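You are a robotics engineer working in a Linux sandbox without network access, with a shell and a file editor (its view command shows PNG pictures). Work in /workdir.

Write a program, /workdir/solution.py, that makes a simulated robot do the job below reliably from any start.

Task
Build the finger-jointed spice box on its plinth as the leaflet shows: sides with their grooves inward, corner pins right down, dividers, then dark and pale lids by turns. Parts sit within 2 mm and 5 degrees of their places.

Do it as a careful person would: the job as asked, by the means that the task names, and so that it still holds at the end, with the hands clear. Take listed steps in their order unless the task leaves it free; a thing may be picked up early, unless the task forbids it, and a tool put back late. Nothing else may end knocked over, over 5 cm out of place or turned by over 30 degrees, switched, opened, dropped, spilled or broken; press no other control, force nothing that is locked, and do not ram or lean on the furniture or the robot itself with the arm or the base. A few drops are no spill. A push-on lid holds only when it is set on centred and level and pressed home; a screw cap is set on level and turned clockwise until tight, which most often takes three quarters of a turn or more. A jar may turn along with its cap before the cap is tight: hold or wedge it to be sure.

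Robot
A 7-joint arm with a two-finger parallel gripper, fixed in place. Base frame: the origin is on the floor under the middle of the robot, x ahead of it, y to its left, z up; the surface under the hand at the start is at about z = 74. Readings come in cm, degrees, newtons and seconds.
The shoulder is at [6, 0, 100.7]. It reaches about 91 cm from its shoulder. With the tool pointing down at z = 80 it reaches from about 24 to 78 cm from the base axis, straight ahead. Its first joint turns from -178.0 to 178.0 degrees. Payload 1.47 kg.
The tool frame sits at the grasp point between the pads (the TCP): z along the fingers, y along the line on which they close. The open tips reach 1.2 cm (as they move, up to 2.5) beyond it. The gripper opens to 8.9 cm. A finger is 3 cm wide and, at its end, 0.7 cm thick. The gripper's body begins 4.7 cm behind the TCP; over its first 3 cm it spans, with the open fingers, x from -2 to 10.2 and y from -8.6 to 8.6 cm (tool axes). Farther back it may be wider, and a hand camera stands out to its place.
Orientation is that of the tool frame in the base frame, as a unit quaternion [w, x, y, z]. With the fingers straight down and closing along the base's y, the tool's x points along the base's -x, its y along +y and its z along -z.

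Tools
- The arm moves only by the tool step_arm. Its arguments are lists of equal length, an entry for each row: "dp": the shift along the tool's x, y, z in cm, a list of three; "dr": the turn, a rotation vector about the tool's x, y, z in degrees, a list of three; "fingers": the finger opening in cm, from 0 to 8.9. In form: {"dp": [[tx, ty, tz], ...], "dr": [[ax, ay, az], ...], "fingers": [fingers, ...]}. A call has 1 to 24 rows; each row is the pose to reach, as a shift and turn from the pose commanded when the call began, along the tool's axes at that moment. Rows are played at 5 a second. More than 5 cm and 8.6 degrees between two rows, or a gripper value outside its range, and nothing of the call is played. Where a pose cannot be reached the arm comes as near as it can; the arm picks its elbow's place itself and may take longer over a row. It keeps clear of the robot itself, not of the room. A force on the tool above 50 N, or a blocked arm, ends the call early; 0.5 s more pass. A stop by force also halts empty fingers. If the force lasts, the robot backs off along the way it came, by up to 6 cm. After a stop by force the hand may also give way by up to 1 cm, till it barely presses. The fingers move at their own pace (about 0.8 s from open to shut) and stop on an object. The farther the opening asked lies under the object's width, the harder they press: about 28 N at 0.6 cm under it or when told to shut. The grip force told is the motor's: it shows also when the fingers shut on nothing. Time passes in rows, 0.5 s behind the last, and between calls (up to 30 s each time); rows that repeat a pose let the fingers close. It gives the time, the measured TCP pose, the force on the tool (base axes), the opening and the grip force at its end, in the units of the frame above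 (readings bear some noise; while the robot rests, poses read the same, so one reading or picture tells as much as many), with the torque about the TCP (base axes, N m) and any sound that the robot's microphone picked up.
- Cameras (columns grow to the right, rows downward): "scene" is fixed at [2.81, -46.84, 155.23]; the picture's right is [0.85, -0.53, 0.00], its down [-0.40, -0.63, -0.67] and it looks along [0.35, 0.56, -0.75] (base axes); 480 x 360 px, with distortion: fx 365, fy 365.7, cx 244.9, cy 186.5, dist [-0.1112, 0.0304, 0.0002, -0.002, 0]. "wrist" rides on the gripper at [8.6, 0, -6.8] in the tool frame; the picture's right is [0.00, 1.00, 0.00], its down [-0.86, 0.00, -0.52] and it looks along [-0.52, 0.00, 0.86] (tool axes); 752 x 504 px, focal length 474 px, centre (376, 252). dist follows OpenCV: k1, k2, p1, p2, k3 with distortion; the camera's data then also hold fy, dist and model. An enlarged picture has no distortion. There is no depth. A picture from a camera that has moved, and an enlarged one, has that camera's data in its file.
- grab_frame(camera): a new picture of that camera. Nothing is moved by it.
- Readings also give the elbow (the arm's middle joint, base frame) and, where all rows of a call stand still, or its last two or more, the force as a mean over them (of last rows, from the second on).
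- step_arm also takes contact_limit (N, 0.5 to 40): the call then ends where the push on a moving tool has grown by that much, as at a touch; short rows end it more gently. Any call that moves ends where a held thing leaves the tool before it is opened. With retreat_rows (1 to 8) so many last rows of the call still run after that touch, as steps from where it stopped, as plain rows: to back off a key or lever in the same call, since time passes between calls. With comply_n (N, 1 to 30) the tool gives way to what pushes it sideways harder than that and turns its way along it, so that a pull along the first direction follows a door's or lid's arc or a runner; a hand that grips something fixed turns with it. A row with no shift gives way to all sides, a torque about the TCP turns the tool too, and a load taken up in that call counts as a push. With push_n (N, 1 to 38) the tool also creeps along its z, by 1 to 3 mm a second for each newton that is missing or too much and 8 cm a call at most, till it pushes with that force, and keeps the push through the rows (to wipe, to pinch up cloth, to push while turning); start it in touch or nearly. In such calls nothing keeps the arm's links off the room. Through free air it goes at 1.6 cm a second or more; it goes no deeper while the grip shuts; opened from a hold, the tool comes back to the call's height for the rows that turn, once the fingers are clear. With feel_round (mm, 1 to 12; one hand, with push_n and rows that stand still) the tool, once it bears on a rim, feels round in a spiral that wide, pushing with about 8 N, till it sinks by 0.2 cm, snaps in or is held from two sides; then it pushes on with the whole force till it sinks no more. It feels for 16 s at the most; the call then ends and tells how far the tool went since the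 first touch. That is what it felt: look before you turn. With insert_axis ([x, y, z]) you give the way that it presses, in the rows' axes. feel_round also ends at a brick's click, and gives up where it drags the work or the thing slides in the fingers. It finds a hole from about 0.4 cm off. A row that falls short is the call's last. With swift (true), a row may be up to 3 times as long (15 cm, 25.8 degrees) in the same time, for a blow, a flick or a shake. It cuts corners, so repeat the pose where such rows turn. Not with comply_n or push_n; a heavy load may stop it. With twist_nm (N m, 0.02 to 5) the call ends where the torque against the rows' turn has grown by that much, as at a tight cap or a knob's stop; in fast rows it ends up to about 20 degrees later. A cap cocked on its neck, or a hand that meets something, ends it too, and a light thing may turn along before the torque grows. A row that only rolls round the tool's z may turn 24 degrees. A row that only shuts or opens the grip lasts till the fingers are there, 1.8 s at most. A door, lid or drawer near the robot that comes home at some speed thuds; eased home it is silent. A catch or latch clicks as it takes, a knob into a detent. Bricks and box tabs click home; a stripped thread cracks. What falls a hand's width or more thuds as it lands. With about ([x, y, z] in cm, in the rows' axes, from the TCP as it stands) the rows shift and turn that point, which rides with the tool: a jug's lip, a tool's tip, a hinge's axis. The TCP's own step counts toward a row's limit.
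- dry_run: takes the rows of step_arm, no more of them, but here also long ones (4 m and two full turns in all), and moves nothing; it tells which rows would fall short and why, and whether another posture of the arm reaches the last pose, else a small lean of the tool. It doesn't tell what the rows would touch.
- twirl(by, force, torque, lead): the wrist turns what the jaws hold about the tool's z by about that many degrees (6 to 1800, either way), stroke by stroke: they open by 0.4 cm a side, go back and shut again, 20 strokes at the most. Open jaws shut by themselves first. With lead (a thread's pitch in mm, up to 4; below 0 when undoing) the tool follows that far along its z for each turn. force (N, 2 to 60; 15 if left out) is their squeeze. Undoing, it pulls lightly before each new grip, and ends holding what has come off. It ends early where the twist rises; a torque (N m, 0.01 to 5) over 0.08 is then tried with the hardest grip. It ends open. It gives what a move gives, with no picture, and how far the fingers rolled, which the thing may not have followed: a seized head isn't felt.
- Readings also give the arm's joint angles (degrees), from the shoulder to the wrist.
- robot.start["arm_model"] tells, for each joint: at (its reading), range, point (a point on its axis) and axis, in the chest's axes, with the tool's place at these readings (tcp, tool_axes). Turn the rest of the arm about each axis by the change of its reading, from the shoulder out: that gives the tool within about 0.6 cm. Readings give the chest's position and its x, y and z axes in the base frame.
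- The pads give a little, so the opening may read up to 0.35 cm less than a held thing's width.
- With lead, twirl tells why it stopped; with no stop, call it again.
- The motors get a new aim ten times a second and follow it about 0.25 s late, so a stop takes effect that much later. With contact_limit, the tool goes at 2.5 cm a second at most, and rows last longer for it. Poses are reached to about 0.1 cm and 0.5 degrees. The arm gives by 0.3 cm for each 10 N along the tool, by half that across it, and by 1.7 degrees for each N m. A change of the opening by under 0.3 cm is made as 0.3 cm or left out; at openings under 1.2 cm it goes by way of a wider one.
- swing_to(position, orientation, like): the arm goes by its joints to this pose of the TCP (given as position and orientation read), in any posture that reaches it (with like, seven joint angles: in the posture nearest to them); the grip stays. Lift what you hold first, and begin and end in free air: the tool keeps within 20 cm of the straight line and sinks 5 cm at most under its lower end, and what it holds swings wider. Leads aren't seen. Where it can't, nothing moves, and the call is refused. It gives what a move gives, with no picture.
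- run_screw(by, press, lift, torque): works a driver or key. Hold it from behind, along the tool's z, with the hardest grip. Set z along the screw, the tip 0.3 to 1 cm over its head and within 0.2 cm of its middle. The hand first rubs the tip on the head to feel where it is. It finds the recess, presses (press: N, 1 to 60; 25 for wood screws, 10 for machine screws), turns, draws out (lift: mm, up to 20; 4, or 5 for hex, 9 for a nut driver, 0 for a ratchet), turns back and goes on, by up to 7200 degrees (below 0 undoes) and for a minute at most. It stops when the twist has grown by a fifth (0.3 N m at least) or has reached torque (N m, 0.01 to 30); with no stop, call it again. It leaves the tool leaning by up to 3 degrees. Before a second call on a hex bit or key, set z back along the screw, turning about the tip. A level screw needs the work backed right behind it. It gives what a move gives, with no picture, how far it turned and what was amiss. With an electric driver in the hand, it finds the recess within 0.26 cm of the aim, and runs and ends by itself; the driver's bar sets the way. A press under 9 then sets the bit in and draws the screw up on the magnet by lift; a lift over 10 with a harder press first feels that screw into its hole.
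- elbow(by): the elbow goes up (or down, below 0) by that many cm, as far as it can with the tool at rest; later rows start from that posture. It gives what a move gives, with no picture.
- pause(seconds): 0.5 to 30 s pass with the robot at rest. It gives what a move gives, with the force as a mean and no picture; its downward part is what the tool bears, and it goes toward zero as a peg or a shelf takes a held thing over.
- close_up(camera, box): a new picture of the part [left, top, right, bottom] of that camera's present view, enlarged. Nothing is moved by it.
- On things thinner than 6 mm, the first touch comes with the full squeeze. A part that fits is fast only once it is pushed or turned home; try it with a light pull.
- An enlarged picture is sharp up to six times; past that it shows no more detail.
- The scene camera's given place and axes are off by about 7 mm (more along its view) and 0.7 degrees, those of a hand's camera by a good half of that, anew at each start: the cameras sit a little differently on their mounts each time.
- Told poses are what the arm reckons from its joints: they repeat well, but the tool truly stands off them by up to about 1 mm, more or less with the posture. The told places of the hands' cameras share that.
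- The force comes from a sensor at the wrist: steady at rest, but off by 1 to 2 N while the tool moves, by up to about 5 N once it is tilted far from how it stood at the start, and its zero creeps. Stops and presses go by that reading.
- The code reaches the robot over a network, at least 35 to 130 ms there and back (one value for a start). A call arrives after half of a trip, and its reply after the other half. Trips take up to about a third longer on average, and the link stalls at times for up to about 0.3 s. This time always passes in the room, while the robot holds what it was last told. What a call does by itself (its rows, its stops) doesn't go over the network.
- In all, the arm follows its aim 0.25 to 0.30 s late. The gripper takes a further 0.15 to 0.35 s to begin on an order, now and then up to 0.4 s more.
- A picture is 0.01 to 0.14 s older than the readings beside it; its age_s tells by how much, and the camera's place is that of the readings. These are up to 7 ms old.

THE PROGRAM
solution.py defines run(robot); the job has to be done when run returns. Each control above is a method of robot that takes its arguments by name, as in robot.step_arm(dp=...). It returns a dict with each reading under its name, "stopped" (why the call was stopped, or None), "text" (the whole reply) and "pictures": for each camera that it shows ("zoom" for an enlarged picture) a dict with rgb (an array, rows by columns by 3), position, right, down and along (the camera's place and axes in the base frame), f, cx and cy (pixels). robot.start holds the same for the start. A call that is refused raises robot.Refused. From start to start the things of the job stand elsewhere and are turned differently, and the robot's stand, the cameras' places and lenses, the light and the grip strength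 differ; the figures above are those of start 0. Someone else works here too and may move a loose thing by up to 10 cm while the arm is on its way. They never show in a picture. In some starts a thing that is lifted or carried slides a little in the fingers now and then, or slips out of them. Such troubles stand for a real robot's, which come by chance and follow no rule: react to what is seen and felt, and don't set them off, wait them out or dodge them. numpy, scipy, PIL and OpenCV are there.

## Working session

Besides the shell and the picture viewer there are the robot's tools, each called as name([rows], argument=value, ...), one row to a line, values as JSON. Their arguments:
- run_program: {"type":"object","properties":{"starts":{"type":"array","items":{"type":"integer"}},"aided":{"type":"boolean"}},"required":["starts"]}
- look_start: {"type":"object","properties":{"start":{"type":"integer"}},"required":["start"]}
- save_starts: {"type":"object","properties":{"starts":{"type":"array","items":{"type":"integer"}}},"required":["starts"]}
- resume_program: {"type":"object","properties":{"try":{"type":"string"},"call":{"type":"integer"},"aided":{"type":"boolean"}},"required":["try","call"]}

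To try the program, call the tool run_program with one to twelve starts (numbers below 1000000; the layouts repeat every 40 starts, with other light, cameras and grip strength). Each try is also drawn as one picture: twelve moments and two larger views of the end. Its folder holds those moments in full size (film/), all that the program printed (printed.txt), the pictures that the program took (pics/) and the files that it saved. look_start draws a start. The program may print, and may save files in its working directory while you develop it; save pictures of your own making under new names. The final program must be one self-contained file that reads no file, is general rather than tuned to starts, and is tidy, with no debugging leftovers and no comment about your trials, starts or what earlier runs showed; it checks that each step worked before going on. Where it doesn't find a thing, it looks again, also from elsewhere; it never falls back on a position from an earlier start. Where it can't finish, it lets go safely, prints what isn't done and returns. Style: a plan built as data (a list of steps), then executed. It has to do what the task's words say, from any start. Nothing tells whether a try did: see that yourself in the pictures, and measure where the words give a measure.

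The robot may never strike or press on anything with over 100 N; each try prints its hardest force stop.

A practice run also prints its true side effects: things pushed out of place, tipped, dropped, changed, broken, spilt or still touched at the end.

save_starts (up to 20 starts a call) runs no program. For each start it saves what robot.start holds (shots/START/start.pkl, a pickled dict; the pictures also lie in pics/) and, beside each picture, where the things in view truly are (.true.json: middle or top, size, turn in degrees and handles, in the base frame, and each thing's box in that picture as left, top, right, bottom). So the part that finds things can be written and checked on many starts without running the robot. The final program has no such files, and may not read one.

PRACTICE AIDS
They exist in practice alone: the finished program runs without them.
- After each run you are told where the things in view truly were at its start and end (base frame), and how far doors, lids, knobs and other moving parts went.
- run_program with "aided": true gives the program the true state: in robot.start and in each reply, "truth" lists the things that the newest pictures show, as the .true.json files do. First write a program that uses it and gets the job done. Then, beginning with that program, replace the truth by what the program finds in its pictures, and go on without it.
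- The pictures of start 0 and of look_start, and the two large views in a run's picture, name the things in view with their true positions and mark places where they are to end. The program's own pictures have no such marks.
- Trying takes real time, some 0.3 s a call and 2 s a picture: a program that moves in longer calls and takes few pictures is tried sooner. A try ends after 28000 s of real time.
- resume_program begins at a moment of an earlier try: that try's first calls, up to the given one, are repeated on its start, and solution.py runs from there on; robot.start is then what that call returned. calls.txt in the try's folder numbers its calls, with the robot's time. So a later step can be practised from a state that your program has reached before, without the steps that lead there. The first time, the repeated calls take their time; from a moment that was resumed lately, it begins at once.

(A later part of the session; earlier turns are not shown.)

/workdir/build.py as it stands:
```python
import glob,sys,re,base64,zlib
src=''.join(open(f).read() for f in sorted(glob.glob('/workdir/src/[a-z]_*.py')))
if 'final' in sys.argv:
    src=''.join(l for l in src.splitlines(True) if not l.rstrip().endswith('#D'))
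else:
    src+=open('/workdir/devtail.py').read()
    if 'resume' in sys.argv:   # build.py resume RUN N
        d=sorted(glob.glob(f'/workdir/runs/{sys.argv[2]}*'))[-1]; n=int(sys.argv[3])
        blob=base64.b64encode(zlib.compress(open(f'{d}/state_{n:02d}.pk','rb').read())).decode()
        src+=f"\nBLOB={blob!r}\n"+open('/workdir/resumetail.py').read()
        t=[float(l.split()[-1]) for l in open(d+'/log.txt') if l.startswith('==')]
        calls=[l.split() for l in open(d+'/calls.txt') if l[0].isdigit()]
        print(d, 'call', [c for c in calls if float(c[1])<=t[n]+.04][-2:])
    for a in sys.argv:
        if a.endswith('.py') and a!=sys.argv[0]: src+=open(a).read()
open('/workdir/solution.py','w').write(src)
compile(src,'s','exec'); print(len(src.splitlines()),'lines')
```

```bash
cd /workdir && cat src/h_job.py
```

```text
# ---------------------------------------------------------------- doing it

NUDGES = [(0, 0, 0), (0, 0.09, 0), (0, -0.09, 0), (0.15, 0, 0), (-0.15, 0, 0), (0, 0, 0.6), (0, 0, -0.6), (0, 0, 0)]
SLACK = 0.12                # how far a side may stand out from its seat in the end
EASE = 0.04                 # the sides stand this far out, till the pins draw them in
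REGRIP = 6.0                # the cost of putting a part down to take it anew
PATIENCE = 12               # how many troubles a step may bring


class Builder(Survey):
    def __init__(self, robot):
        super().__init__(robot)
        self.placed = {}                    # the part of each step that is done
        self.grasp = self.origin = None     # how the part in hand is held, and where it was taken
        self.tried = []                     # the tool poses that this step has gone for

    # ------------------------------------------------------------ choosing

    def efforts(self, part, pose, grasps):
        """For each grasp, its effort on a part at this pose, and the twin of the pose at which that is least."""
        obstacles, poses = self.obstacles(part), twins(part.kind, pose)
        table = np.array([[grasp.effort(twin, obstacles) + 4 * sum(map((twin @ grasp.pose).is_near, self.tried))
                           for grasp in grasps] for twin in poses])
        return table.min(0), [poses[k] for k in table.argmin(0)]

    def rests(self, kind, tall):
        """The poses in which a part can be put down: upright in a free stand, or else on end in a slot."""
        def free(stands):
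            return [stand for stand in stands if all(stand is not part.stand for part in self.loose)]

        poses = [stand.pose @ Pose.flat(0, 0, 0, yaw) for stand in free(self.stands[kind]) for yaw in (0, 180)]
        slots = free(self.stands["long side" if kind.endswith("lid") else kind])
        return poses + [pose for slot in slots if tall and kind != "pin" for pose in on_end(kind, slot)]

    def choose(self, step):
        """The next move for a step: the part, its pose, the grasp, and its seat or a rest on the way there."""
        parts = [part for part in self.loose if part.kind == step.kind]
        strays = sorted((part for part in parts if not part.stand), key=lambda part: part.distance_from(self.home @ step.seat))
        parts = strays[:1] or parts
        if not parts:
            raise Trouble(f"no {step.kind} is to be seen")
        grasps, lift = seating_grasps(step.kind), max(HANDLING[step.kind].lowest, 0) * UP
        seating, seats = self.efforts(parts[0], (self.home @ step.seat).shifted(lift), grasps)
        seating, moves = seating + [grasp.cost for grasp in grasps], []
        for part in parts:
            costs, poses = self.efforts(part, part.pose, grasps)
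            k = np.argmin(costs + seating)
            moves.append(Move(costs[k] + seating[k], part, poses[k], grasps[k], self.home.inv @ seats[k].shifted(-lift), True))
        best = min(moves, key=lambda move: move.cost)
        if best.cost > 2 * REGRIP and not best.part.stand:
            best = min(best, self.detour(best.part, seating), key=lambda move: move.cost)
        log("choice", round(best.cost, 1), best.final, ps(best.pose), "grasp", ps(best.grasp.pose), best.grasp.width, "goal", ps(best.goal))  #D
        if best.cost >= HOPELESS:
            raise Trouble(f"the {step.kind} cannot be taken as it lies")
        return best

    def detour(self, part, seating):
        """The first move of the easiest way by rests to a grasp that can seat the part."""
        rests, grasps = self.rests(part.kind, True), all_grasps(part.kind)
        costs, poses = zip(*(self.efforts(part, pose, grasps) for pose in [part.pose] + rests))
        hops = np.array(costs)[:, None] + np.array(costs[1:]) + [grasp.cost + REGRIP for grasp in grasps]
        left = np.array([(self.efforts(part, rest, seating_grasps(part.kind))[0] + seating).min() for rest in rests])
        for _ in range(2):
            left = np.minimum(left, (hops[1:].min(2) + left).min(1))
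        total = hops[0] + left[:, None]
        rest, k = np.unravel_index(total.argmin(), total.shape)
        return Move(total[rest, k], part, poses[0][k], grasps[k], poses[1 + rest][k], False)

    # ------------------------------------------------------------ picking up and putting down

    def take(self, part, grasp):
        """Closes the fingers on a part, looking at it twice on the way."""
        arm, back = self.arm, Pose(-STAND_OFF * UP)
        arm.opening = grasp.width + 3.0
        self.travel(part.pose @ grasp.pose @ back @ Pose((-4, 0, 0)))
        arm.swing(arm.aim)
        views = [arm.look()]
        self.sight(part, views, (14, 8, 5, 3, 2))
        arm.opening = grasp.width + PLAY
        arm.move(self.raised(part.pose @ grasp.pose @ back), part.pose @ grasp.pose @ back)
        if not self.sight(part, views + [arm.look()], (4, 3, 2)) and part.stand:
            self.lose(part)
            raise Trouble(f"the {part.kind} has been moved")
        arm.move(part.pose @ grasp.pose @ back)
        if part.stand:
            part.stand.pose = part.pose
        self.lose(part)
        if arm.feel(part.pose @ grasp.pose, 0.5, 4.0) and math.dist(arm.aim.p, part.pose(grasp.pose.p)) > 0.3:
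            raise Trouble(f"the fingers met something at the {part.kind}")
        arm.grip(0.0)
        log("  gripped", arm.width, arm.state["grip_force"], arm.force)  #D
        if abs(arm.width - grasp.width) > 0.3:
            raise Trouble(f"the fingers missed the {part.kind}")
        view = arm.look()
        keep(view, "gripped", [part], self.scene)  #D
        shift, tilt = view.tool.offset_from(part.pose @ grasp.pose)
        self.hold = (grasp.pose @ Pose(shift * (1, 0, 1), turn(tilt * (0, 1, 0)))).inv       # the pads square it up
        self.part, self.grasp, self.origin, part.stand = self.lost.pop(), grasp, part.pose, None

    def let_go(self):
        """Opens the fingers and draws them back. The part counts as lost till it has been checked."""
        arm, part = self.arm, self.part
        part.pose, self.part = arm.tool @ self.hold, None
        self.lose(part)
        arm.grip(self.grasp.width + PLAY)
        arm.move(arm.aim @ Pose(-STAND_OFF * UP), stride=1.5)

    def put_down(self, pose):
        """Lowers the part till it rests, feeling for the mouth of its stand. Returns whether it went in."""
        arm, lift = self.arm, 3.5
        across = pose.R[:, self.part.shape.size.argmin()] * (1, 1, 0)
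        self.travel(pose @ self.hold.inv)
        for aside in (0, 0.1, -0.1, 0.2, -0.2, 0.3, -0.3, 0.4, -0.4, 0.55, -0.55):
            tool = (pose @ self.hold.inv).shifted(aside * across)
            arm.move(tool.shifted((lift + 0.4) * UP))
            arm.feel(tool.shifted(-0.8 * UP), 0.12, 2.5)
            lift = arm.tool.p[2] - tool.p[2]
            log("  put down", aside, lift, arm.force, arm.width)  #D
            if lift < 0.9:
                return True
        return False

    def put_back(self):
        """Frees the hand of a part that could not be put in, upright in a stand if it can."""
        def effort(pose):
            return self.grasp.effort(pose, self.obstacles()) + 5 * (pose is self.origin)

        self.put_down(min(self.rests(self.part.kind, False) + [self.origin], key=effort))
        self.let_go()

    # ------------------------------------------------------------ putting in

    def measure_hold(self):
        """Measures the part in the fingers, which may have slid down, and the box in one picture."""
        view, part = self.arm.look(), self.part
        part.pose, freedom = view.tool @ self.hold, HANDLING[part.kind].freedom
        if freedom:
            pads = Pose.flat(*view.tool((0, 0, 1.5)), heading(view.tool.R[:, 1]) - 90)
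            firm = refit(part, pads, freedom, [np.zeros(3)], [view], self.scene, (6, 3, 2))
            slid = refit(part, pads, freedom, np.outer(np.arange(0.2, 1.7, 0.1), -UP), [view], self.scene, (4, 2))
            part.pose = (slid if slid[0] > firm[0] + 0.15 else firm)[1]
            part.pose = refit(part, pads, freedom, [np.zeros(3)], [view], self.scene, (5, 3, 2))[1]
            log("  hold", round(firm[0], 2), round(slid[0], 2), *part.pose.offset_from(view.tool @ self.hold))  #D
            self.hold = view.tool.inv @ part.pose
        self.plinth.put(self.home)
        fit({self.plinth: (0.08, 0.08, 0, 0, 0, 0.1)}, [view], self.scene + [part], (5, 3, 2))
        shift, tilt = self.plinth.pose.offset_from(self.home)
        log("  box", shift[:2], tilt[2])  #D
        keep(view, "hold", [part, self.plinth] + self.plinth.riders, self.scene)  #D
        self.plinth.put(self.home @ Pose(shift / 2, turn(tilt / 2)))      # the arm and the camera err about alike

    def tool_for(self, seat, lift=0.0):
        return (self.plinth.pose @ seat @ self.hold.inv).shifted(lift * UP)

    def height_over(self, seat):
        return self.arm.tool.p[2] - self.tool_for(seat).p[2]

    def lined_up(self, kind, seat):
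        """The seat, shifted and turned as far as the parts that guide its two ends stand off theirs."""
        length, offsets = SHAPES[kind].size[0], np.zeros((2, 3))
        ends = seat(np.outer((0.5, -0.5), (length, 0, 0))) * (1, 1, 0) + HEIGHT * UP
        for offset, end, name in zip(offsets, ends, HANDLING[kind].guides):
            guide = min((step for step in self.placed if step.kind == name), key=lambda step: math.dist(step.seat.p, end))
            offset += seat.R.T @ ((self.plinth.pose.inv @ self.placed[guide].pose @ guide.seat.inv)(end) - end)
        x, y, _ = offsets.mean(0)
        log("  lined up", *offsets)  #D
        return seat @ Pose.flat(x, y, 0, math.degrees((offsets[0, 1] - offsets[1, 1]) / length) * (kind != "pin"))

    def slide_in(self, seat):
        """Stands a side on the edge of the ledge and slides it inward, its fingers between the others'."""
        arm = self.arm
        seat = seat @ Pose((seat.inv(self.lined_up(self.part.kind, seat).p)[0], -EASE, 0))
        if self.part.distance_from(self.home @ seat) < WALL + 1:
            self.measure_hold()
            arm.feel(self.tool_for(seat, self.height_over(seat)), 0.12, 8.0)
            return
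        outside = seat @ Pose((0, -WALL - 0.25, 0))
        self.travel(self.tool_for(outside))
        for lift in (HEIGHT + 1.5, 1.5):
            self.measure_hold()
            arm.move(self.tool_for(outside, self.height_over(outside)))
            if arm.feel(self.tool_for(outside, lift), 0.5):
                raise Trouble("the side met something on its way down")
        self.measure_hold()
        touched = arm.feel(self.tool_for(outside, -0.5), 0.1, 3.0)
        lift = self.height_over(outside) - 0.08
        log("  ledge", touched, lift, arm.force, "aim-tool", arm.aim.p - arm.tool.p)  #D
        if not touched or lift > 1.2:
            raise Trouble("the side does not stand on the ledge")
        arm.move(self.tool_for(outside, lift))
        touched = arm.feel(self.tool_for(seat, lift), 0.12, 8.0)
        log("  slid", touched, arm.force, arm.tool.p - self.tool_for(seat).p)  #D
        if np.linalg.norm(arm.tool.p - self.tool_for(seat, lift).p) > 0.3:
            arm.move(self.tool_for(outside, lift + 0.1), stride=0.4)
            raise Trouble("the side does not slide in")

    def enters(self, mouth, handling):
        """Lowers the part a little way in. Returns whether it went in freely."""
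        arm, lifts = self.arm, handling.entry + np.linspace(1.2, -1.0, handling.probes + 1)
        arm.move(self.tool_for(mouth, lifts[0]))
        free = arm.force[2]
        return not any(arm.feel(self.tool_for(mouth, lift), 0.12, max(handling.touch, 3.5)) or arm.force[2] - free > handling.touch
                       for lift in lifts[1:])

    def lower_in(self, seat):
        """Enters a part where the sides truly stand, and lowers it toward the place where it belongs."""
        arm, handling = self.arm, HANDLING[self.part.kind]
        mouth, near = self.lined_up(self.part.kind, seat), max(min(handling.entry - 1.0, 1.2), handling.lowest)
        self.travel(self.tool_for(mouth))
        for x, y, yaw in NUDGES:
            top, foot = (pose @ Pose.flat(x, y, 0, yaw) for pose in (mouth, seat))
            arm.move(self.tool_for(top, handling.entry + 1.8), stride=2.0)
            self.measure_hold()
            if self.enters(top, handling) and not arm.feel(self.tool_for(foot, near), 0.25, max(handling.touch, 8.0)):
                arm.feel(self.tool_for(foot, handling.lowest), 0.1, max(handling.touch, 3.0))
            log("  lowered", (x, y, yaw), self.height_over(seat), arm.force, arm.state["wrist_torque"], "aim-tool", arm.aim.p - arm.tool.p)  #D
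            if self.height_over(seat) < handling.home:
                return
        raise Trouble(f"the {self.part.kind} does not go in")

    def pressed_home(self, part):
        """Presses on a part with the shut fingers, hard only if need be. Returns whether it is then right down."""
        arm, handling = self.arm, HANDLING[part.kind]
        tool = Pose(part.pose(part.shape.size * UP) + finger_tip(0) * UP, pointing(heading(arm.aim.R[:, 1]) - 90))
        over = tool.shifted(UP * (max(handling.lowest, 0) + 1.3))
        arm.move(arm.aim.shifted(UP * max(over.p[2] - arm.aim.p[2], 0)), over)
        arm.grip(0.0)
        for limit in (2.5, 6.0, 14.0):
            touched = arm.feel(tool.shifted(handling.pressed * UP), 0.1, limit)
            log("  pressed", limit, touched, arm.aim.p[2] - tool.p[2], arm.tool.p[2] - tool.p[2], arm.force)  #D
            if not touched or arm.aim.p[2] - tool.p[2] < 0.12:
                break
        return -0.4 < arm.aim.p[2] - tool.p[2] < 0.2

    @property
    def sides(self):
        return {step: part for step, part in self.placed.items() if step.kind.endswith("side")}

    def inspect(self):
        """Measures where the sides truly stand. One that is off its seat and not yet pinned is done again."""
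        view, sides = self.view_from_above(), self.sides
        self.plinth.put(self.datum)
        for side in reversed(sides.values()):
            side.pose = refit(side, side.pose, (0.5, 0.5, 0, 0, 0, 2), [np.zeros(3)], [view], self.scene, (8, 5, 3, 2))[1]
        support = fit({side: (0.1, 0.1, 0, 0, 0, 0.3) for side in sides.values()}, [view], self.scene, (3, 2))
        log("  inspect", *[f"{(self.datum.inv(sides[s].pose.p) - s.seat.p)[:2]}{support[sides[s]]:.1f}" for s in PLAN if s in sides])  #D
        keep(view, "inspect", [self.plinth] + self.plinth.riders, self.scene)  #D
        for step, side in sides.items():
            if len(sides) == len(self.placed) and (support[side] < 0.6 or side.distance_from(self.datum @ step.seat) > 0.35):
                self.lose(self.placed.pop(step))
        if len(sides) > len(self.sides):
            raise Trouble("a side stands off its place")

    def square_up(self):
        """Where the work has spread the sides, pushes them back, low down, with the edge of the shut fingers."""
        arm = self.arm
        for _ in range(6):
            inward = {step: (self.datum @ step.seat).inv(side.pose.p)[1] for step, side in self.sides.items()}
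            step = min(inward, key=inward.get)
            if inward[step] > -SLACK:
                return
            seat = self.home @ step.seat
            place = seat((0, -(WALL + FINGER) / 2 + 0.03, 2.2 + finger_tip(0)))
            tool = min((Pose(place, pointing(seat.yaw + yaw)) for yaw in (90, -90)), key=lambda pose: abs(bearing(pose) - 180))
            beside, arm.opening = tool.shifted(-0.8 * seat.R[:, 1]), 0.0
            self.travel(beside)
            if not arm.feel(beside, 0.5, 4.0):
                arm.feel(tool, 0.08, 6.0)
                log("  pushed", step.name, arm.tool.p - tool.p, arm.force)  #D
                arm.move(beside)
            self.rise()
            self.inspect()

    # ------------------------------------------------------------ the steps

    def advance(self, step):
        """Moves a part for this step once: to its seat, or to a rest where it can be taken better."""
        if self.part:
            self.put_back()
        while self.lost:
            self.find_again(self.lost[0])
        self.search([step.kind])
        move = self.choose(step)
        part, goal = move.part, self.home @ move.goal if move.final else move.goal
        part.pose = move.pose
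        self.tried += [move.pose @ move.grasp.pose, goal @ move.grasp.pose]
        self.take(part, move.grasp)
        if not move.final:
            if not self.put_down(goal):
                raise Trouble(f"the {step.kind} does not go into its stand")
            self.let_go()
            return
        getattr(self, step.method)(move.goal)
        self.let_go()
        part.pose = self.plinth.pose @ step.seat
        if step.method == "lower_in" and not self.pressed_home(part):
            raise Trouble(f"the {step.kind} is not right down")
        self.placed[step] = part
        self.plinth.riders.append(self.lost.pop())
        self.tried.clear()
        self.inspect()

    def recover(self):
        """Gets clear after a trouble. A part that has left the fingers is likeliest to be right under them."""
        arm, part = self.arm, self.part
        arm.wait(1.5)
        if part and arm.width < self.grasp.width - 0.3:
            log("DROPPED", part.kind, arm.tool.p, "in box frame", self.home.inv(arm.tool.p))  #D
            pose = arm.tool @ self.hold
            part.pose, self.part = pose.shifted(UP * (self.bench + 0.4 - pose(part.shape.corners)[:, 2].min())), None
            self.lose(part)
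            del self.tried[-2:]
        elif not part and arm.opening == 0:
            arm.grip(arm.width + PLAY)
        self.rise()

    def build(self):
        """Works through the plan. Returns the steps that are not done."""
        moves = Counter()
        while (steps := [step for step in PLAN if step not in self.placed]) and moves[steps[0]] < PATIENCE:
            log("==", steps[0].name, self.arm.state["t"])  #D
            dump(self)  #D
            moves[steps[0]] += 1
            try:
                self.advance(steps[0])
            except Trouble as trouble:
                print(f"{steps[0].name}: {trouble}")
                log("TROUBLE", trouble)  #D
                with suppress(Trouble):
                    self.recover()
        return steps


def run(robot):
    builder, undone = Builder(robot), PLAN
    try:
        builder.calibrate()
        builder.search(HANDLING)
        undone = builder.build()
        if builder.part:
            builder.put_back()
        if not undone:
            builder.square_up()
        builder.rise()
    except Trouble as trouble:
        print(trouble)
    print("not done: " + ", ".join(step.name for step in undone) if undone else "the box is built")
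```

```bash
cd /workdir && cat src/c_fit.py src/d_find.py
```

```text
# ---------------------------------------------------------------- fitting models to pictures

def camera_of(picture):
    axes = np.column_stack([picture[k] for k in ("right", "down", "along")])
    return Pose(picture["position"], Rotation.from_matrix(axes).as_matrix())


class View:
    """A picture of the hand camera, with the tool's pose and opening at that moment."""

    def __init__(self, picture, tool, width, mount):
        self.rgb = picture["rgb"]
        self.smooth = cv2.GaussianBlur(self.rgb.astype(np.float32), (0, 0), 0.7)
        self.f, self.centre = picture["f"], np.array([picture["cx"], picture["cy"]]) - 0.5
        self.told, self.tool, self.mount = camera_of(picture), tool, mount
        self.hand = Body("hand", tool, hand_shape(width))
        self.truth = getattr(View, "truth", None)  #D

    @cached_property
    def materials(self):
        """For each pixel the material nearest in colour, taking the mat as the white balance."""
        colour = self.smooth + 8.0
        red, green, blue = np.moveaxis(colour, -1, 0)
        teal = (green > 1.25 * red) & (blue < 1.15 * green) & (green > 50)
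        if teal.mean() < 0.03:
            return np.full(teal.shape, -1)
        expected = np.minimum((PALETTE + 8.0) * np.median(colour[teal], 0) / (PALETTE[0, 0] + 8.0), 260.0)
        weights = np.array([[1, -1, 0], [0, -1, 1], [0, 0.22, 0]], np.float32).T
        features, samples = np.log(colour) @ weights, np.log(expected.reshape(-1, 3)) @ weights
        return (np.square(samples).sum(1) - 2 * features @ samples.T).argmin(-1) // PALETTE.shape[1]

    @property
    def camera(self):
        return self.told @ self.mount.pose

    def project(self, points):
        local = self.camera.inv(points)
        return self.centre + self.f * local[..., :2] / np.maximum(local[..., 2:], 0.1)

    def shows(self, pixels, margin=0):
        size = np.array(self.rgb.shape[1::-1])
        return ((pixels >= margin) & (pixels < size - 1 - margin)).all(-1)

    def colours(self, pixels):
        grid = pixels.reshape(-1, pixels.shape[-2], 2).astype(np.float32)
        found = cv2.remap(self.smooth, grid, None, cv2.INTER_LINEAR, borderMode=cv2.BORDER_REPLICATE)
        return found.reshape(pixels.shape[:-1] + (3,))


def cast(origin, targets, bodies):
    """For rays from origin through targets: the distance to the first body hit, and its material."""
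    rays = unit(targets - origin)
    nearest, material = np.full(len(rays), np.inf), np.zeros(len(rays), int)
    for body in bodies:
        middle = body.middle - origin
        near = np.nonzero(middle @ middle - (rays @ middle) ** 2 < body.shape.size @ body.shape.size / 4)[0]
        if not len(near):
            continue
        local = rays[near] @ body.pose.R
        local[np.abs(local) < 1e-9] = 1e-9
        t = (body.shape.boxes - body.pose.inv(origin))[None] / local[:, None, None]
        enter, leave = t.min(2).max(2), t.max(2).min(2)
        enter[(enter > leave) | (enter < 0)] = np.inf
        first = enter.min(1)
        closer = first < nearest[near]
        nearest[near[closer]] = first[closer]
        material[near[closer]] = body.shape.box_material[enter.argmin(1)[closer]]
    return nearest, material


@dataclass
class Outline:
    """The edge points of a body that one view shows, and where the picture has them."""
    body: Body
    view: View
    local: np.ndarray       # in the body's frame
    normal: np.ndarray      # in the picture, away from the body
    contrast: np.ndarray    # the change of colour to expect along the normal
    weight: np.ndarray
    lengthwise: np.ndarray  # whether the edge runs along the body
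    seen: np.ndarray = None
    found: np.ndarray = None

    def pixels(self):
        return self.view.project(self.body.pose(self.local))

    def search(self, reach):
        """Looks for each edge within reach pixels along its normal."""
        steps = np.arange(-reach - 1.5, reach + 1.6, 0.5)
        start, along = self.pixels(), self.normal[:, ::-1] * (1, -1)
        lines = start[:, None] + steps[:, None] * self.normal[:, None]
        colours = sum(self.view.colours(lines + k * along[:, None]) for k in (-1, 0, 1)) / 3
        profile = np.einsum("nsc,nc->ns", colours, self.contrast)
        slope, steps = (profile[:, 3:] - profile[:, :-3]) / 1.5, steps[:-3] + 0.75
        mid = slope[:, 1:-1]
        peaks = np.where((mid >= slope[:, :-2]) & (mid > slope[:, 2:]), mid, 0)
        best = (peaks * np.exp(-0.5 * (steps[1:-1] / reach) ** 2)).argmax(1)
        rows = np.arange(len(best))
        before, top, after = (slope[rows, best + k] for k in range(3))
        shift = steps[best + 1] + 0.25 * (before - after) / np.minimum(before - 2 * top + after, -1e-6)
        self.found = peaks[rows, best] > 3.0
        self.seen = start + np.where(self.found, shift, 0)[:, None] * self.normal

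    def misses(self):
        return ((self.seen - self.pixels()) * self.normal).sum(1)


def outline(body, view, scene):
    """Works out which edges of a body show in a view, and against what."""
    e, eye = body.shape.edges, view.camera.p
    place, along, a, b = e[:, 0:3], e[:, 3:6], e[:, 6:9], e[:, 9:12]
    radius, kind, material = e[:, 12:13], e[:, 13], e[:, 14].astype(int)
    ray = unit(place - body.pose.inv(eye))
    face_a, face_b = -(ray * a).sum(1), -(ray * b).sum(1)
    crease = (face_a > 0) & (face_b > 0) & (kind != FLANK)
    up = body.pose.R[2]
    top_a, top_b = (a @ up > 0.7) & (face_a > 0.2), (b @ up > 0.7) & (face_b > 0.2)
    keep = np.where(crease | (kind == HOLE), top_a | top_b, (face_a > 0) | (face_b > 0)) | (kind == FLANK)
    out = unit(np.cross(along, ray))
    away = np.where(crease[:, None], np.where(top_a[:, None], b, a), a + b)
    out[(kind != FLANK) & ((out * away).sum(1) < 0)] *= -1
    inset = np.where(((out * a).sum(1) < (out * b).sum(1))[:, None], a, b)
    inset = np.where(crease[:, None], (a + b) / 2, inset)
    local = np.where((kind == FLANK)[:, None], place + radius * out, place - radius * inset)
    keep &= np.linalg.norm(np.cross(along, ray), axis=1) > 0.25
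    keep &= view.shows(view.project(body.pose(local)), 4)
    local, out, along, kind, material, crease = (v[keep] for v in (local, out, along, kind, material, crease))

    points, out = body.pose(local), out @ body.pose.R.T
    depth = np.linalg.norm(points - eye, axis=1)
    others = [other for other in scene if other is not body] + [view.hand]
    gap = out * (0.04 + 2.5 * depth[:, None] / view.f)
    behind, backdrop = cast(eye, points + gap, others + [body])
    hidden = cast(eye, points + 0.3 * gap, [body])[0] < depth - 0.6
    for probe in (points + gap, points - gap):
        hidden |= cast(eye, probe, others)[0] < depth - 0.25
    alike = crease | (kind == HOLE) | (backdrop == material)
    on_top = (top_a | top_b)[keep] & (kind != FLANK)
    contrast, shadow = PALETTE[backdrop, 0] - PALETTE[material, 1 - on_top], unit(PALETTE[backdrop, 0])
    darkening = (unit(contrast) * shadow).sum(1)
    by_hue = (backdrop == 0) & (darkening > 0) & (material != DARK)     # else a shadow would pass for the edge
    contrast = unit(contrast) - shadow * (darkening * by_hue)[:, None]
    contrast[alike] = -1
    contrast[~alike & np.isinf(behind) & (unit(points - eye)[:, 2] > -0.4)] = 1        # the room is lighter than a shaded face
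    weight = np.where(kind == HOLE, 1.0, np.where(alike, on_top * np.where(crease, 0.3, 0.8), 1.0))
    pixels = view.project(points)
    tangent = unit(view.project(points + 0.01 * along @ body.pose.R.T) - pixels)
    normal = tangent[:, ::-1] * (1, -1)
    normal[((view.project(points + 0.01 * out) - pixels) * normal).sum(1) < 0] *= -1
    lengthwise = np.abs(along[:, body.shape.size.argmax()]) > 0.99
    use = ~hidden & (weight > 0) & ~(crease & (material == DARK))
    return Outline(body, view, local[use], normal[use], unit(contrast[use]), weight[use], lengthwise[use])


def jacobian(line, frame):
    """How far the outline's points move along their normals as frame shifts and turns about itself."""
    camera, points = line.view.camera, line.body.pose(line.local)
    c = camera.inv(points)
    slope = np.column_stack([line.normal, -(line.normal * c[:, :2]).sum(1) / c[:, 2]]) * line.view.f / c[:, 2:]
    slope = slope @ camera.R.T @ frame.R
    return np.hstack([slope, np.radians(np.cross(frame.inv(points), slope))])


def fit(free, views, scene=(), reaches=(8, 5, 3, 2)):
    """Moves the free bodies till their edges lie on those in the views.

    free maps a body (or the camera's mount) to how far it may be off along and about its own axes.
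    Returns, for each body, the share of its edges that the pictures confirm.
    """
    bodies = list(free)
    shown = list(dict.fromkeys(b for body in bodies for b in [body] + body.riders if len(b.shape.boxes)))
    scene = list(dict.fromkeys(shown + list(scene)))
    priors = [body.pose for body in bodies]
    stiffness = np.concatenate([1 / np.maximum(free[body], 1e-4) ** 2 for body in bodies])
    for reach in reaches:
        lines = [outline(body, view, scene) for body in shown if len(body.shape.edges) for view in views]
        lines = [line for line in lines if len(line.local)]
        for line in lines:
            line.search(reach)
        for scale in (reach / 2, reach / 3, reach / 4):
            strayed = np.concatenate([np.concatenate(b.pose.offset_from(p)) for b, p in zip(bodies, priors)])
            matrix, pull = np.diag(stiffness), -stiffness * strayed
            for line in lines:
                miss, rows = line.misses(), np.zeros((len(line.local), len(stiffness)))
                for k, body in enumerate(bodies):
                    if line.body is body or line.body in body.riders:
                        rows[:, 6 * k:6 * k + 6] = jacobian(line, body.pose)
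                    elif body.kind == "mount":
                        rows[:, 6 * k:6 * k + 6] = -jacobian(line, line.view.camera)
                weight = line.weight * line.found / (1 + (miss / scale) ** 2) ** 2
                matrix += rows.T @ (rows * weight[:, None])
                pull += rows.T @ (weight * miss)
            for body, step in zip(bodies, np.linalg.solve(matrix, pull).reshape(-1, 6)):
                body.put(body.pose @ Pose(step[:3], turn(step[3:])))
    return {body: confirmed([line for line in lines if line.body is body]) for body in shown}


def confirmed(lines):
    """The share of a body's edges that were found in place; edges along it and across it count alike."""
    if not lines:
        return 0.0
    weight = np.concatenate([line.weight for line in lines])
    lengthwise = np.concatenate([line.lengthwise for line in lines])
    good = weight * np.concatenate([line.found & (np.abs(line.misses()) < 1.5) for line in lines])
    groups = [(good[group].sum(), weight[group].sum()) for group in (lengthwise, ~lengthwise)]
    return sum(g / max(w, 5.0) for g, w in groups) / max(sum(min(w / 5.0, 1.0) for _, w in groups), 1.0)


def refit(part, frame, freedom, starts, views, scene, reaches=(14, 8, 5, 3, 2)):
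    """Fits a part that moves with frame, from several shifts of it. Returns the best support and pose."""
    results = []
    for shift in starts:
        copy = Body(part.kind, part.pose)
        carrier = Body("frame", frame, Shape(), riders=[copy])
        carrier.put(frame.shifted(shift))
        results.append((fit({carrier: freedom}, views, [b for b in scene if b is not part], reaches)[copy], copy.pose))
    return max(results, key=lambda result: result[0])


def fit_mount(mount, target, views):
    """Fits the camera's mount and a level target together, starting from what each view tells by itself."""
    freedom, starts = (1, 1, 1, 0, 0, 2), list(itertools.product((-1, 0, 1), (-1, 0, 1), (0,)))
    places = [refit(target, target.pose, freedom, starts, [view], [])[1].p for view in views]
    rows = np.vstack([np.hstack([np.eye(3), -view.camera.R]) for view in views] + [0.2 * np.eye(6)[3:]])
    place, shift = np.linalg.lstsq(rows, np.concatenate(places + [np.zeros(3)]), rcond=None)[0].reshape(2, 3)
    target.pose, mount.pose = Pose(place, target.pose.R), mount.pose @ Pose(shift)
    return fit({target: freedom, mount: (0.3, 0.3, 0.4, 0.4, 0.4, 0.4)}, views, (), (12, 8, 5, 3, 2, 2))[target]


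# ---------------------------------------------------------------- finding things from scratch

CELL, MAP_CELLS = 0.25, 340
PROOF = {"pin": 0.35}           # the share of its edges that a thing must show, where it is not the usual one


def spot(view, z, patches, turns, count):
    """The best places on the level z for a pattern of (material, length, width, weight, y) patches."""
    camera = view.camera
    middle = camera.p + camera.R[:, 2] * (z - camera.p[2]) / min(camera.R[2, 2], -0.5)
    ticks = (np.arange(MAP_CELLS) - MAP_CELLS // 2) * CELL
    grid = middle * (1, 1, 0) + np.stack(np.broadcast_arrays(ticks, ticks[:, None], z), -1)
    pixels = np.clip(view.project(grid), -9, 9999).astype(np.float32)
    maps = {material: cv2.remap((view.materials == MATERIALS.index(material)).astype(np.float32),
                                pixels, None, cv2.INTER_LINEAR) for material, *_ in patches}
    half = math.ceil(max(math.hypot(p[1], p[2] + 2 * abs(p[4])) for p in patches) / 2 / CELL) + 1
    span = np.arange(-half, half + 1) * CELL
    scores = np.zeros((len(turns), MAP_CELLS, MAP_CELLS), np.float32)
    for score, yaw in zip(scores, np.radians(turns)):
        u = span * math.cos(yaw) + span[:, None] * math.sin(yaw)
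        v = span[:, None] * math.cos(yaw) - span * math.sin(yaw)
        for name, seen in maps.items():
            kernel = np.zeros(u.shape, np.float32)
            for material, length, width, weight, y in patches:
                if material == name:
                    inside = np.clip(0.5 + np.minimum(length / 2 - np.abs(u), width / 2 - np.abs(v - y)) / CELL, 0, 1)
                    kernel += weight * inside / inside.sum()
            score += cv2.filter2D(seen, -1, kernel, borderType=cv2.BORDER_CONSTANT)
    best = scores.max(0)
    rows, columns = np.nonzero((best == ndimage.maximum_filter(best, 9)) & (best > 0.35))
    order = np.argsort(-best[rows, columns])[:count]
    return [Pose.flat(*grid[r, c], turns[scores[:, r, c].argmax()]) for r, c in zip(rows[order], columns[order])]


def face(material, length, width, rim=1.5):
    """The pattern of a rectangle of one material that ends where it should."""
    share = length * width / ((length + 2 * rim) * (width + 2 * rim))
    return [(material, length, width, 1 / (1 - share), 0), (material, length + 2 * rim, width + 2 * rim, -1 / (1 - share), 0)]


@dataclass
class Look:
    """One way in which a thing shows from above."""
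    patches: list
    top: float              # the height of the pattern over the bench
    below: Pose             # the thing's frame, from the middle of the pattern
    turn_step: float
    stand: str              # what it stands in or on


def upright(material, length, width, height, foot, turn_step, stand="mat"):
    return Look(face(material, length, width), foot + height, Pose((0, 0, -height)), turn_step, stand)


LOOKS = {
    "plinth": [upright("walnut", 25.5, 14.4, 0.0, LEDGE, 3)],
    "long side": [upright("pine", LENGTH, WALL, HEIGHT, 0.4, 2, "rack")],
    "short side": [upright("pine", 12.4, WALL, HEIGHT, 0.4, 3, "rack")],
    "long divider": [upright("beech", 22.1, PLY, 4.7, 0.4, 1.5, "rack")],
    "cross divider": [upright("beech", 11.0, PLY, 5.5, 0.4, 3, "small rack")],
    "pin": [upright("brass", 1.0, 1.0, PIN_LENGTH, 0.6, 180, "pin block")],
    "dark lid": [upright("walnut", 10.8, 5.4, LID_TOP, 0.0, 4)],
    "pale lid": [upright("pine", 10.8, 5.4, LID_TOP, 0.0, 4)],
}
LEAFLET_FOOT = [("pine", 42.0, 1.2, 3.0, -1.0), ("pine", 50.0, 1.2, -3.0, -1.0), ("mat", 42.0, 2.0, 0.5, 1.5)]


def sightings(kind, view, bench, known, count):
    """Up to count things of this kind that the view shows whole, apart from the known ones."""
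    found, eye = [], view.camera.p
    for look in LOOKS[kind]:
        for pose in spot(view, bench + look.top, look.patches, np.arange(0, 180, look.turn_step), 16):
            if len(found) == count:
                break
            probes = pose([(x, y, 0) for x in (-0.7, 0, 0.7) for y in (-0.8, -0.4, 0, 0.4, 0.8)])
            if cast(eye, probes, list(known) + found)[0].min() < np.linalg.norm(pose.p - eye) + 1.5:
                continue
            tries = {}
            for aside in (0.0, -0.6, 0.6):
                body = Body(kind, pose @ Pose((0, aside, 0)) @ look.below)
                body.stand = Body(look.stand, body.pose)
                body.riders = [body.stand]
                tries[body] = fit({body: (1, 1, 0.1 if known else 1, 0, 0, 3)}, [view], known, (9, 5, 3, 2))[body]
                body.riders = []
            body = max(tries, key=tries.get)
            corners = body.pose(body.shape.corners * (0.85, 0.85, 1))
            whole = view.shows(view.project(corners)).all() and (not known or np.isinf(cast(eye, corners, [view.hand])[0]).all())
            if whole and tries[body] > PROOF.get(kind, 0.78):
                found.append(body)
    return found


def face_grooves(side, view):
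    """Turns the model of a side about if its grooves, which show as dark notches, are on the other face."""
    grooves = CROSSINGS if side.kind == "long side" else (0.0,)
    pixels = view.project(side.pose([[(x, y, HEIGHT) for x in grooves] for y in (0.5, -0.5)]))
    front, back = view.colours(pixels).sum(2)[:, view.shows(pixels).all(0)]
    if front.sum() > back.sum():
        side.pose = side.pose @ Pose.flat(0, 0, 0, 180)


# ---------------------------------------------------------------- finding a part in any attitude

ANY_WAY, LEVEL = (0.5, 0.5, 0.5, 5, 5, 5), (0.5, 0.5, 0.5, 0, 0, 5)
WARM = [MATERIALS.index(material) for material in ("walnut", "pine", "beech", "brass")]
SQUARE = Rotation.create_group("O")         # the attitudes in which a box stands level


class Clues:
    """Where a view shows a material that no known body accounts for (1), and where it does not (-1)."""
    COARSE = 4

    def __init__(self, view, material, scene):
        self.view, (height, width) = view, view.materials.shape
        pixels = np.mgrid[1.5:height:self.COARSE, 1.5:width:self.COARSE][::-1].transpose(1, 2, 0)
        targets = self.point(pixels.reshape(-1, 2), 1.0)
        depth, known = (v.reshape(pixels.shape[:2]) for v in cast(view.camera.p, targets, scene + [view.hand]))
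        printed = cast(view.camera.p, targets, [b for b in scene if b.kind in ("leaflet", "robot")])[0]
        unclear = ndimage.binary_dilation((known == material) | np.isfinite(printed).reshape(known.shape))
        wooden = ndimage.binary_dilation(np.isin(known, WARM))
        self.depth, unclear, wooden = (v.repeat(self.COARSE, 0).repeat(self.COARSE, 1)[:height, :width] for v in (depth, unclear, wooden))
        cases = [unclear, view.materials == material, ~np.isin(view.materials, WARM), wooden]
        self.sign = np.select(cases, [0, 1, -1, -0.3], 0.7).astype(np.float32)

    def point(self, pixels, depth):
        rays = np.column_stack([(pixels - self.view.centre) / self.view.f, np.ones(len(pixels))])
        return self.view.camera(rays * depth)

    def patches(self, z, least):
        """The places on the level z of the patches that are bigger than least, the biggest first."""
        mask = cv2.morphologyEx((self.sign == 1).astype(np.uint8), cv2.MORPH_OPEN, np.ones((3, 3)))
        _, _, stats, middles = cv2.connectedComponentsWithStats(mask)
        eye, areas = self.view.camera.p, stats[1:, cv2.CC_STAT_AREA]
        rays = self.point(middles[1:], 1.0) - eye
        places = eye + rays * (z - eye[2]) / rays[:, 2:]
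        return [places[k] for k in np.argsort(-areas) if areas[k] * ((eye[2] - z) / self.view.f) ** 2 > least]

    def agreement(self, points, normals, areas):
        """For each row of surface points, the area that shows on the material less the area that shows off it."""
        rays = points - self.view.camera.p.astype(np.float32)
        distance = np.linalg.norm(rays, axis=-1)
        pixels = self.view.project(points)
        u, v = np.moveaxis(np.clip(pixels + 0.5, 0, np.array(self.sign.shape[::-1]) - 1).astype(int), -1, 0)
        sign = np.where(self.view.shows(pixels) & (distance < self.depth[v, u] + 0.7), self.sign[v, u], -0.1)
        return (sign * np.maximum(-(rays * normals).sum(-1) / distance, 0)) @ areas


def skin(shape, count=120):
    """Points spread at random over a shape's surface, from its middle, with their normals and areas."""
    chance, sizes = np.random.default_rng(0), shape.boxes[:, 1] - shape.boxes[:, 0]
    faces = sizes.prod(1, keepdims=True) / sizes
    box, axis = np.divmod(chance.choice(faces.size, 20 * count, p=faces.ravel() / faces.sum()), 3)
    share, side = chance.random((len(box), 3)), chance.integers(2, size=len(box))
    share[np.arange(len(box)), axis] = side
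    points, normals = shape.boxes[box, 0] + share * sizes[box], np.eye(3)[axis] * (2 * side[:, None] - 1)
    outer = np.nonzero(~shape.contains(points + 0.01 * normals))[0]
    area = 2 * faces.sum() * len(outer) / len(box)
    return points[outer[:count]] - shape.middle, normals[outer[:count]], np.full(count, area / count)


def rough_pose(shape, clues, line, seed):
    """The pose near a line at which a shape best fills the patches that the views show."""
    chance, (points, normals, areas) = np.random.default_rng(seed), skin(shape)
    middles = np.linspace(*line, 8000) + chance.normal(size=(8000, 3)) * np.minimum(shape.size.max() / 8, 2.5)
    turns = Rotation.random(len(middles), random_state=seed)
    if seed % 2:
        turns = Rotation.from_rotvec(np.outer(chance.random(len(turns)), np.pi * UP)) * SQUARE[chance.integers(24, size=len(turns))]
    for spread in np.geomspace(1.0, 0.06, 14):
        axes = turns.as_matrix().transpose(0, 2, 1)
        placed, facing = middles[:, None] + points @ axes, normals @ axes
        order = np.argsort(-sum(clue.agreement(placed, facing, areas) for clue in clues))
        parents = np.tile(order[:40], 15)
        noise = chance.normal(size=(len(parents), 6)) * spread * chance.random((len(parents), 1))
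        noise[:40] = 0
        middles = middles[parents] + 1.2 * noise[:, :3]
        turns = turns[parents] * Rotation.from_rotvec(noise[:, 3:] * np.where(shape.size < shape.size.max(), 0.25, 0.7))
    return Pose(middles[0] - turns[0].apply(shape.middle), turns[0].as_matrix())


def exact_poses(kind, pose, views, scene):
    """Fits a part's edges from a rough pose, each way up. Yields the support and the pose."""
    for flip in np.vstack([np.zeros(3), 180 * np.eye(3)]):
        trial = Body(kind, pose @ Pose(R=turn(flip)).about(SHAPES[kind].middle))
        yield refit(trial, Pose(trial.middle), ANY_WAY, [np.zeros(3)], views, scene, (12, 8, 5, 3, 2))


def identify(kind, views, scene, bench, line, likely):
    """The part of this kind that the views show near a line, or at the likely pose; None if they show none."""
    shape = SHAPES[kind]
    alike = [bench] + [body for body in scene if body.shape.box_material[0] == shape.box_material[0]]
    clues = [Clues(view, shape.box_material[0], scene) for view in views]
    guesses = [rough_pose(shape, clues, line, seed) for seed in range(4)] + ([likely] if likely else [])
    points, normals, areas = skin(shape, 400)

    def merit(result):
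        support, pose = result
        placed = pose(points + shape.middle)
        filled = sum(clue.agreement(placed, normals @ pose.R.T, areas) for clue in clues) / (len(clues) * areas.sum() / 4)
        afloat = min(abs(clearance(placed, scene + [bench])), 1.0)
        return support + filled / 2 - 0.15 * afloat - 2 * (clearance(placed, alike) < -0.4)

    results = [result for guess in guesses for result in exact_poses(kind, guess, views, scene)]
    log("  identify", [(round(float(r[0]), 2), round(float(merit(r) - r[0]), 2)) for r in (max(results[k:k + 4], key=merit) for k in range(0, len(results), 4))])  #D
    support, pose = max(results, key=merit)
    if support < 0.6 or merit((support, pose)) < 0.7:
        return None
    if kind == "pin":
        pose = max((pose @ Pose.flat(0, 0, 0, spin) for spin in range(0, 360, 3)), key=lambda twin: twin.R[2, 0])
    axis = np.abs(pose.R[2]).argmax()
    upward = pose.R[:, axis] * np.sign(pose.R[2, axis])
    if upward[2] > 0.99:
        level = Body(kind, Pose(R=Rotation.align_vectors(UP, upward)[0].as_matrix()).about(pose(shape.corners).mean(0)) @ pose)
        level_support, level_pose = refit(level, Pose(level.middle), LEVEL, [np.zeros(3)], views, scene, (8, 5, 3, 2))
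        log("  level", support, level_support, np.degrees(np.arccos(min(upward[2], 1))))  #D
        if level_support > support - (0.2 if kind == "pin" and axis == 2 else 0.03):
            pose = level_pose
    return Body(kind, pose)
```

```bash
cd /workdir && python3 build.py final && wc -l solution.py && cat dev.py inject.py devtail.py t30.py t29.py lg.sh && ls
```

```text
1593 lines
1593 solution.py
import pickle,glob,os,json,sys
exec(''.join(open(f).read() for f in sorted(glob.glob('/workdir/src/[a-z]_*.py'))))
def log(*a): print(*a)
def keep(*a): pass
from PIL import Image, ImageDraw
np.set_printoptions(precision=3,suppress=True,linewidth=170)
def tool_of(st):
    q=st['orientation']; return Pose(st['position'],Rotation.from_quat(list(q[1:])+[q[0]]).as_matrix())
def view_of(f,mount):
    r=pickle.load(open(f,'rb')); st=r.get('state',r); p=r['pictures'].get('wrist') or r['pictures']['zoom']
    v=View(p,tool_of(st),st['width'],mount); v.truth=r.get('truth'); v.name=os.path.basename(f); return v
def draw(view,bodies,scene=(),sc=1.0,reach=2):
    im=Image.fromarray(view.rgb).resize((int(752*sc),int(504*sc)),Image.LANCZOS); d=ImageDraw.Draw(im)
    for b in bodies:
        l=outline(b,view,list(dict.fromkeys(list(bodies)+list(scene))))
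        if not len(l.local): continue
        l.search(reach)
        for p,m,f,w in zip((l.pixels()+.5)*sc,l.misses(),l.found,l.weight):
            c=('lime' if w>.5 else 'cyan') if f and abs(m)<1.5 else 'red'
            d.rectangle([p[0]-.6,p[1]-.6,p[0]+.6,p[1]+.6],fill=c)
    d.text((3,3),getattr(view,'name',''),fill='yellow')
    return im
def sheet(ims,out='/workdir/pics/a.png',cols=2):
    w=max(i.width for i in ims);h=max(i.height for i in ims)
    M=Image.new('RGB',(w*cols,h*((len(ims)+cols-1)//cols)))
    for k,i in enumerate(ims): M.paste(i,((k%cols)*w,(k//cols)*h))
    M.save(out)
def ps(p): return f"{p.p} {rotvec(p.R)}"
KIND={'long finger-jointed side':'long side','short finger-jointed side':'short side','long divider':'long divider','cross divider':'cross divider','brass corner pin':'pin','walnut bay lid':'dark lid','pine bay lid':'pale lid'}
def bodies_of(truth):
    return [Body(KIND[t['name']],Pose.flat(t['centre'][0],t['centre'][1],t['foot_top_z'][0],t['yaw'])) for t in truth if t['name'] in KIND]
def slabs(B):
    return [Body('rack',b.pose,Shape().solid('dark',[block(30,8,(-.4,1.4)) if b.kind!='pin' else block(4,4,(-.6,3))])) for b in B if 'lid' not in b.kind]
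def fitted(s):
    p,R,L=pickle.load(open(f'runs/008_start{s}/fit.pk','rb'))
    return Body('mount',Pose(p,R),Shape()),[Body(k,Pose(a,b)) for k,a,b in L]
def _view(r,name=''):
    told=Pose(*r['told'])
    pic=dict(rgb=cv2.imdecode(r['rgb'],1),f=r['f'],cx=r['centre'][0]+.5,cy=r['centre'][1]+.5,position=told.p,right=told.R[:,0],down=told.R[:,1],along=told.R[:,2])
    v=View(pic,Pose(*r['tool']),1,Body('mount',Pose(*r['mount']),Shape())); v.hand.shape.boxes=r['hand']; v.name=name; v.truth=r.get('truth')
    return v
def kept(f):
    r=pickle.load(open(f,'rb')); B=[Body(b[0],Pose(b[1],b[2])) for b in r['bodies']]
    return _view(r,os.path.basename(f)),B[:r['n']],B
def kept_all(f):
    r=pickle.load(open(f,'rb')); B=[Body(b[0],Pose(b[1],b[2])) for b in r['bodies']]
    return [_view(v,f[5:]) for v in r['views']],r['kind'],r['line'],r['likely'] and Pose(*r['likely']),B
def state(run,n):
    import types
    f=sorted(glob.glob(f'runs/{run}*'))[-1]+f'/state_{n:02d}.pk'
    class U(pickle.Unpickler):
        def find_class(s,m,n): return globals()[n] if n in globals() and not m.startswith(('numpy','scipy')) else super().find_class(m,n)
    t,b=U(open(f,'rb')).load(); b.placed={PLAN[k]:p for k,p in b.placed.items()}
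    for x in b.scene+b.lost: x.shape=SHAPES[x.kind]
    return b

def _truth(kind):
    name = {"pin": "pin", "dark lid": "walnut bay", "pale lid": "pine bay", "long side": "long finger", "short side": "short finger"}.get(kind, kind)
    return [(x["centre"], x.get("yaw"), x.get("tilt")) for x in View.truth or [] if name in x["name"]]

_take, _choose, _again, _build = Builder.take, Builder.choose, Builder.find_again, Builder.build
_S = dict(done=set(), rng=None)
CHANCE = {"long side": 0.35, "short side": 0.35, "pin": 0.3, "long divider": 0.6, "cross divider": 0.45, "dark lid": 0.3, "pale lid": 0.3}
def choose(self, step):
    _S["step"] = step
    return _choose(self, step)
def take(self, part, grasp):
    _take(self, part, grasp)
    step, arm = _S["step"], self.arm
    rng = _S["rng"] = _S["rng"] or np.random.default_rng(int(abs(self.home.p.sum()) * 1000))
    if step in _S["done"]: return
    _S["done"].add(step)
    if rng.random() > CHANCE[part.kind]: return
    top = self.raised(arm.aim); carry = rng.random() < 0.35
    if carry:
        self.rise(); end = self.raised(self.home @ step.seat @ self.hold.inv)
        poses = [self.raised(p) for p in arm.route([end], 4.2)]; n = int(rng.integers(0, max(len(poses) - 4, 1)))
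        if n: arm.play(poses[:n])
        rest = poses[n:n + 5]
    else:
        poses = arm.route([top], 3.0); n = int(rng.integers(1, max(len(poses) - 2, 2)))
        arm.play(poses[:n]); rest = poses[n:]
    log("INJECT", part.kind, "carry" if carry else "lift", n)
    arm.opening = grasp.width + 0.6
    arm.play(rest); arm.grip(0.0)
    raise Trouble("injected drop")
def find_again(self, part):
    _again(self, part); log("  truth", _truth(part.kind))
Builder.take, Builder.choose, Builder.find_again = take, choose, find_again


import pickle, time
np.set_printoptions(precision=2, suppress=True, linewidth=200)
_LOG = open("log.txt", "w"); _N = [0, 0]
def log(*a):
    print(*[round(float(x), 3) if isinstance(x, (float, np.floating)) else x for x in a], file=_LOG, flush=True)
def ps(p): return f"{p.p} {rotvec(p.R).round(1)}"
def _view(view):
    return dict(rgb=cv2.imencode(".png", view.rgb)[1], f=view.f, centre=view.centre, told=(view.told.p, view.told.R), tool=(view.tool.p, view.tool.R),
                mount=(view.mount.pose.p, view.mount.pose.R), hand=view.hand.shape.boxes, truth=getattr(view, "truth", None))
def keep(view, name, bodies, scene):
    _N[0] += 1
    every = list(dict.fromkeys(list(bodies) + list(scene)))
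    pickle.dump(dict(_view(view), n=len(bodies), bodies=[(b.kind, b.pose.p, b.pose.R) for b in every]), open(f"v{_N[0]:03d}_{name}.pk", "wb"))
    log(f"      [v{_N[0]:03d}]")
def keep_all(views, name, kind, line, likely, survey):
    _N[0] += 1
    pickle.dump(dict(views=[_view(v) for v in views], kind=kind, line=line, likely=likely and (likely.p, likely.R), bench=survey.bench,
                     bodies=[(b.kind, b.pose.p, b.pose.R) for b in survey.scene]), open(f"v{_N[0]:03d}_{name}.pk", "wb"))
    log(f"  examine {kind} {line[0]}      [v{_N[0]:03d}]")

import sys, types, base64, zlib
def _module():
    m = types.ModuleType(__name__); m.__dict__.update(_G); sys.modules[__name__] = m
_G = globals()
def dump(builder):
    _module(); arm = builder.arm; robot, state, placed = arm.robot, arm.state, builder.placed
    arm.robot = arm.state = None; builder.placed = {PLAN.index(s): p for s, p in placed.items()}
    pickle.dump((state["t"], builder), open(f"state_{_N[1]:02d}.pk", "wb")); log(f"  (state {_N[1]})"); _N[1] += 1
    arm.robot, arm.state, builder.placed = robot, state, placed
def resumed(robot, blob):
    _module(); t, builder = pickle.loads(zlib.decompress(base64.b64decode(blob)))
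    builder.arm.robot, builder.arm.state = robot, robot.start
    builder.placed = {PLAN[k]: p for k, p in builder.placed.items()}
    for b in builder.scene + builder.lost: b.shape = SHAPES[b.kind]
    log("RESUMED", t, robot.start["t"])
    return builder
from dev import *
import time
log=lambda *a:None
import dev; dev.log=log
def find_state(run,name):
    d=sorted(glob.glob(f'runs/{run}*'))[-1]; L=[l for l in open(d+'/log.txt') if l.startswith('==')]
    return next((k for k,l in enumerate(L) if name in l),None)
for d in sorted(glob.glob('runs/02[345]_*'))+sorted(glob.glob('runs/019_*')):
    run=d[5:]; n=find_state(run,'long divider')
    if n is None: continue
    b=state(run,n); st=PLAN[8]; part=[p for p in b.loose if p.kind==st.kind][0]; stand=part.stand; part.stand=None
    inward=np.sign(stand.pose.inv(SHOULDER)[1])
    out=[]
    for roll in (90,-90):
        part.pose=stand.pose@Pose((0,inward*5,1.4+.25),turn((roll,0,0)))@Pose(-part.shape.middle)
        t=time.time()
        try: m=b.choose(st); out.append(f"{m.cost:.0f} ({time.time()-t:.0f}s)")
        except Trouble: out.append('X')
    print(run,round(np.linalg.norm(stand.pose.p[:2]-(6,0))),out,flush=True)
from dev import *
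for s in range(40):
    t=json.load(open(f'shots/{s}/pics/000_scene.true.json')); t=t if isinstance(t,list) else t['things']
    B=bodies_of(t); out=[]
    for b in B:
        if b.kind=='long divider' : pass
        b.stand=Body(LOOKS[b.kind][0].stand,b.pose)
    order=list(HANDLING)
    for b in B:
        obst=[x for x in B if order.index(x.kind)>order.index(b.kind)]+[x.stand for x in B if x.stand.kind!='mat']+[Body('bench',Pose((0,0,74)))]
        G=seating_grasps(b.kind)
        c=[(min(g.effort(p,obst) for p in twins(b.kind,b.pose)[:2 if b.kind!='pin' else 12])+g.cost,g) for g in G]
        e,g=min(c,key=lambda x:x[0])
        if e>5: out.append(f"{b.kind} r={np.linalg.norm(b.pose.p[:2]-(6,0)):.0f} e={e:.1f} gc={g.cost:.1f}")
    print(s,len(B),*out,sep=' | ')
#!/bin/bash
d=$(ls -d runs/$1* | tail -1); cut -c1-230 $d/log.txt | grep -v '^found\|^  swing\|STOP stopped in row [0-9]*: the force on' | sed ':a;N;$!ba;s/\n      \[v/ [v/g' | sed 's/  */ /g; s/\[ /[/g; s/ \]/]/g'
base.py
build.py
dev.py
devtail.py
droptest.py
e1.py
e2.py
ed.py
entrytest.py
inject.py
lg.sh
mont.py
pics
pk.py
prof.py
resumetail.py
runs
shots
show.py
solution.py
spreadtest.py
src
src_v1
start0
summ.py
t1.py
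t10.py
t11.py
t12.py
t13.py
t14.py
t15.py
t16.py
t17.py
t18.py
t19.py
t2.py
t20.py
t21.py
t22.py
t23.py
t24.py
t25.py
t26.py
t27.py
t28.py
t29.py
t3.py
t30.py
t4.py
t5.py
t6.py
t7.py
t8.py
t9.py
tdump.py
tiptest.py
tracktest.py
```

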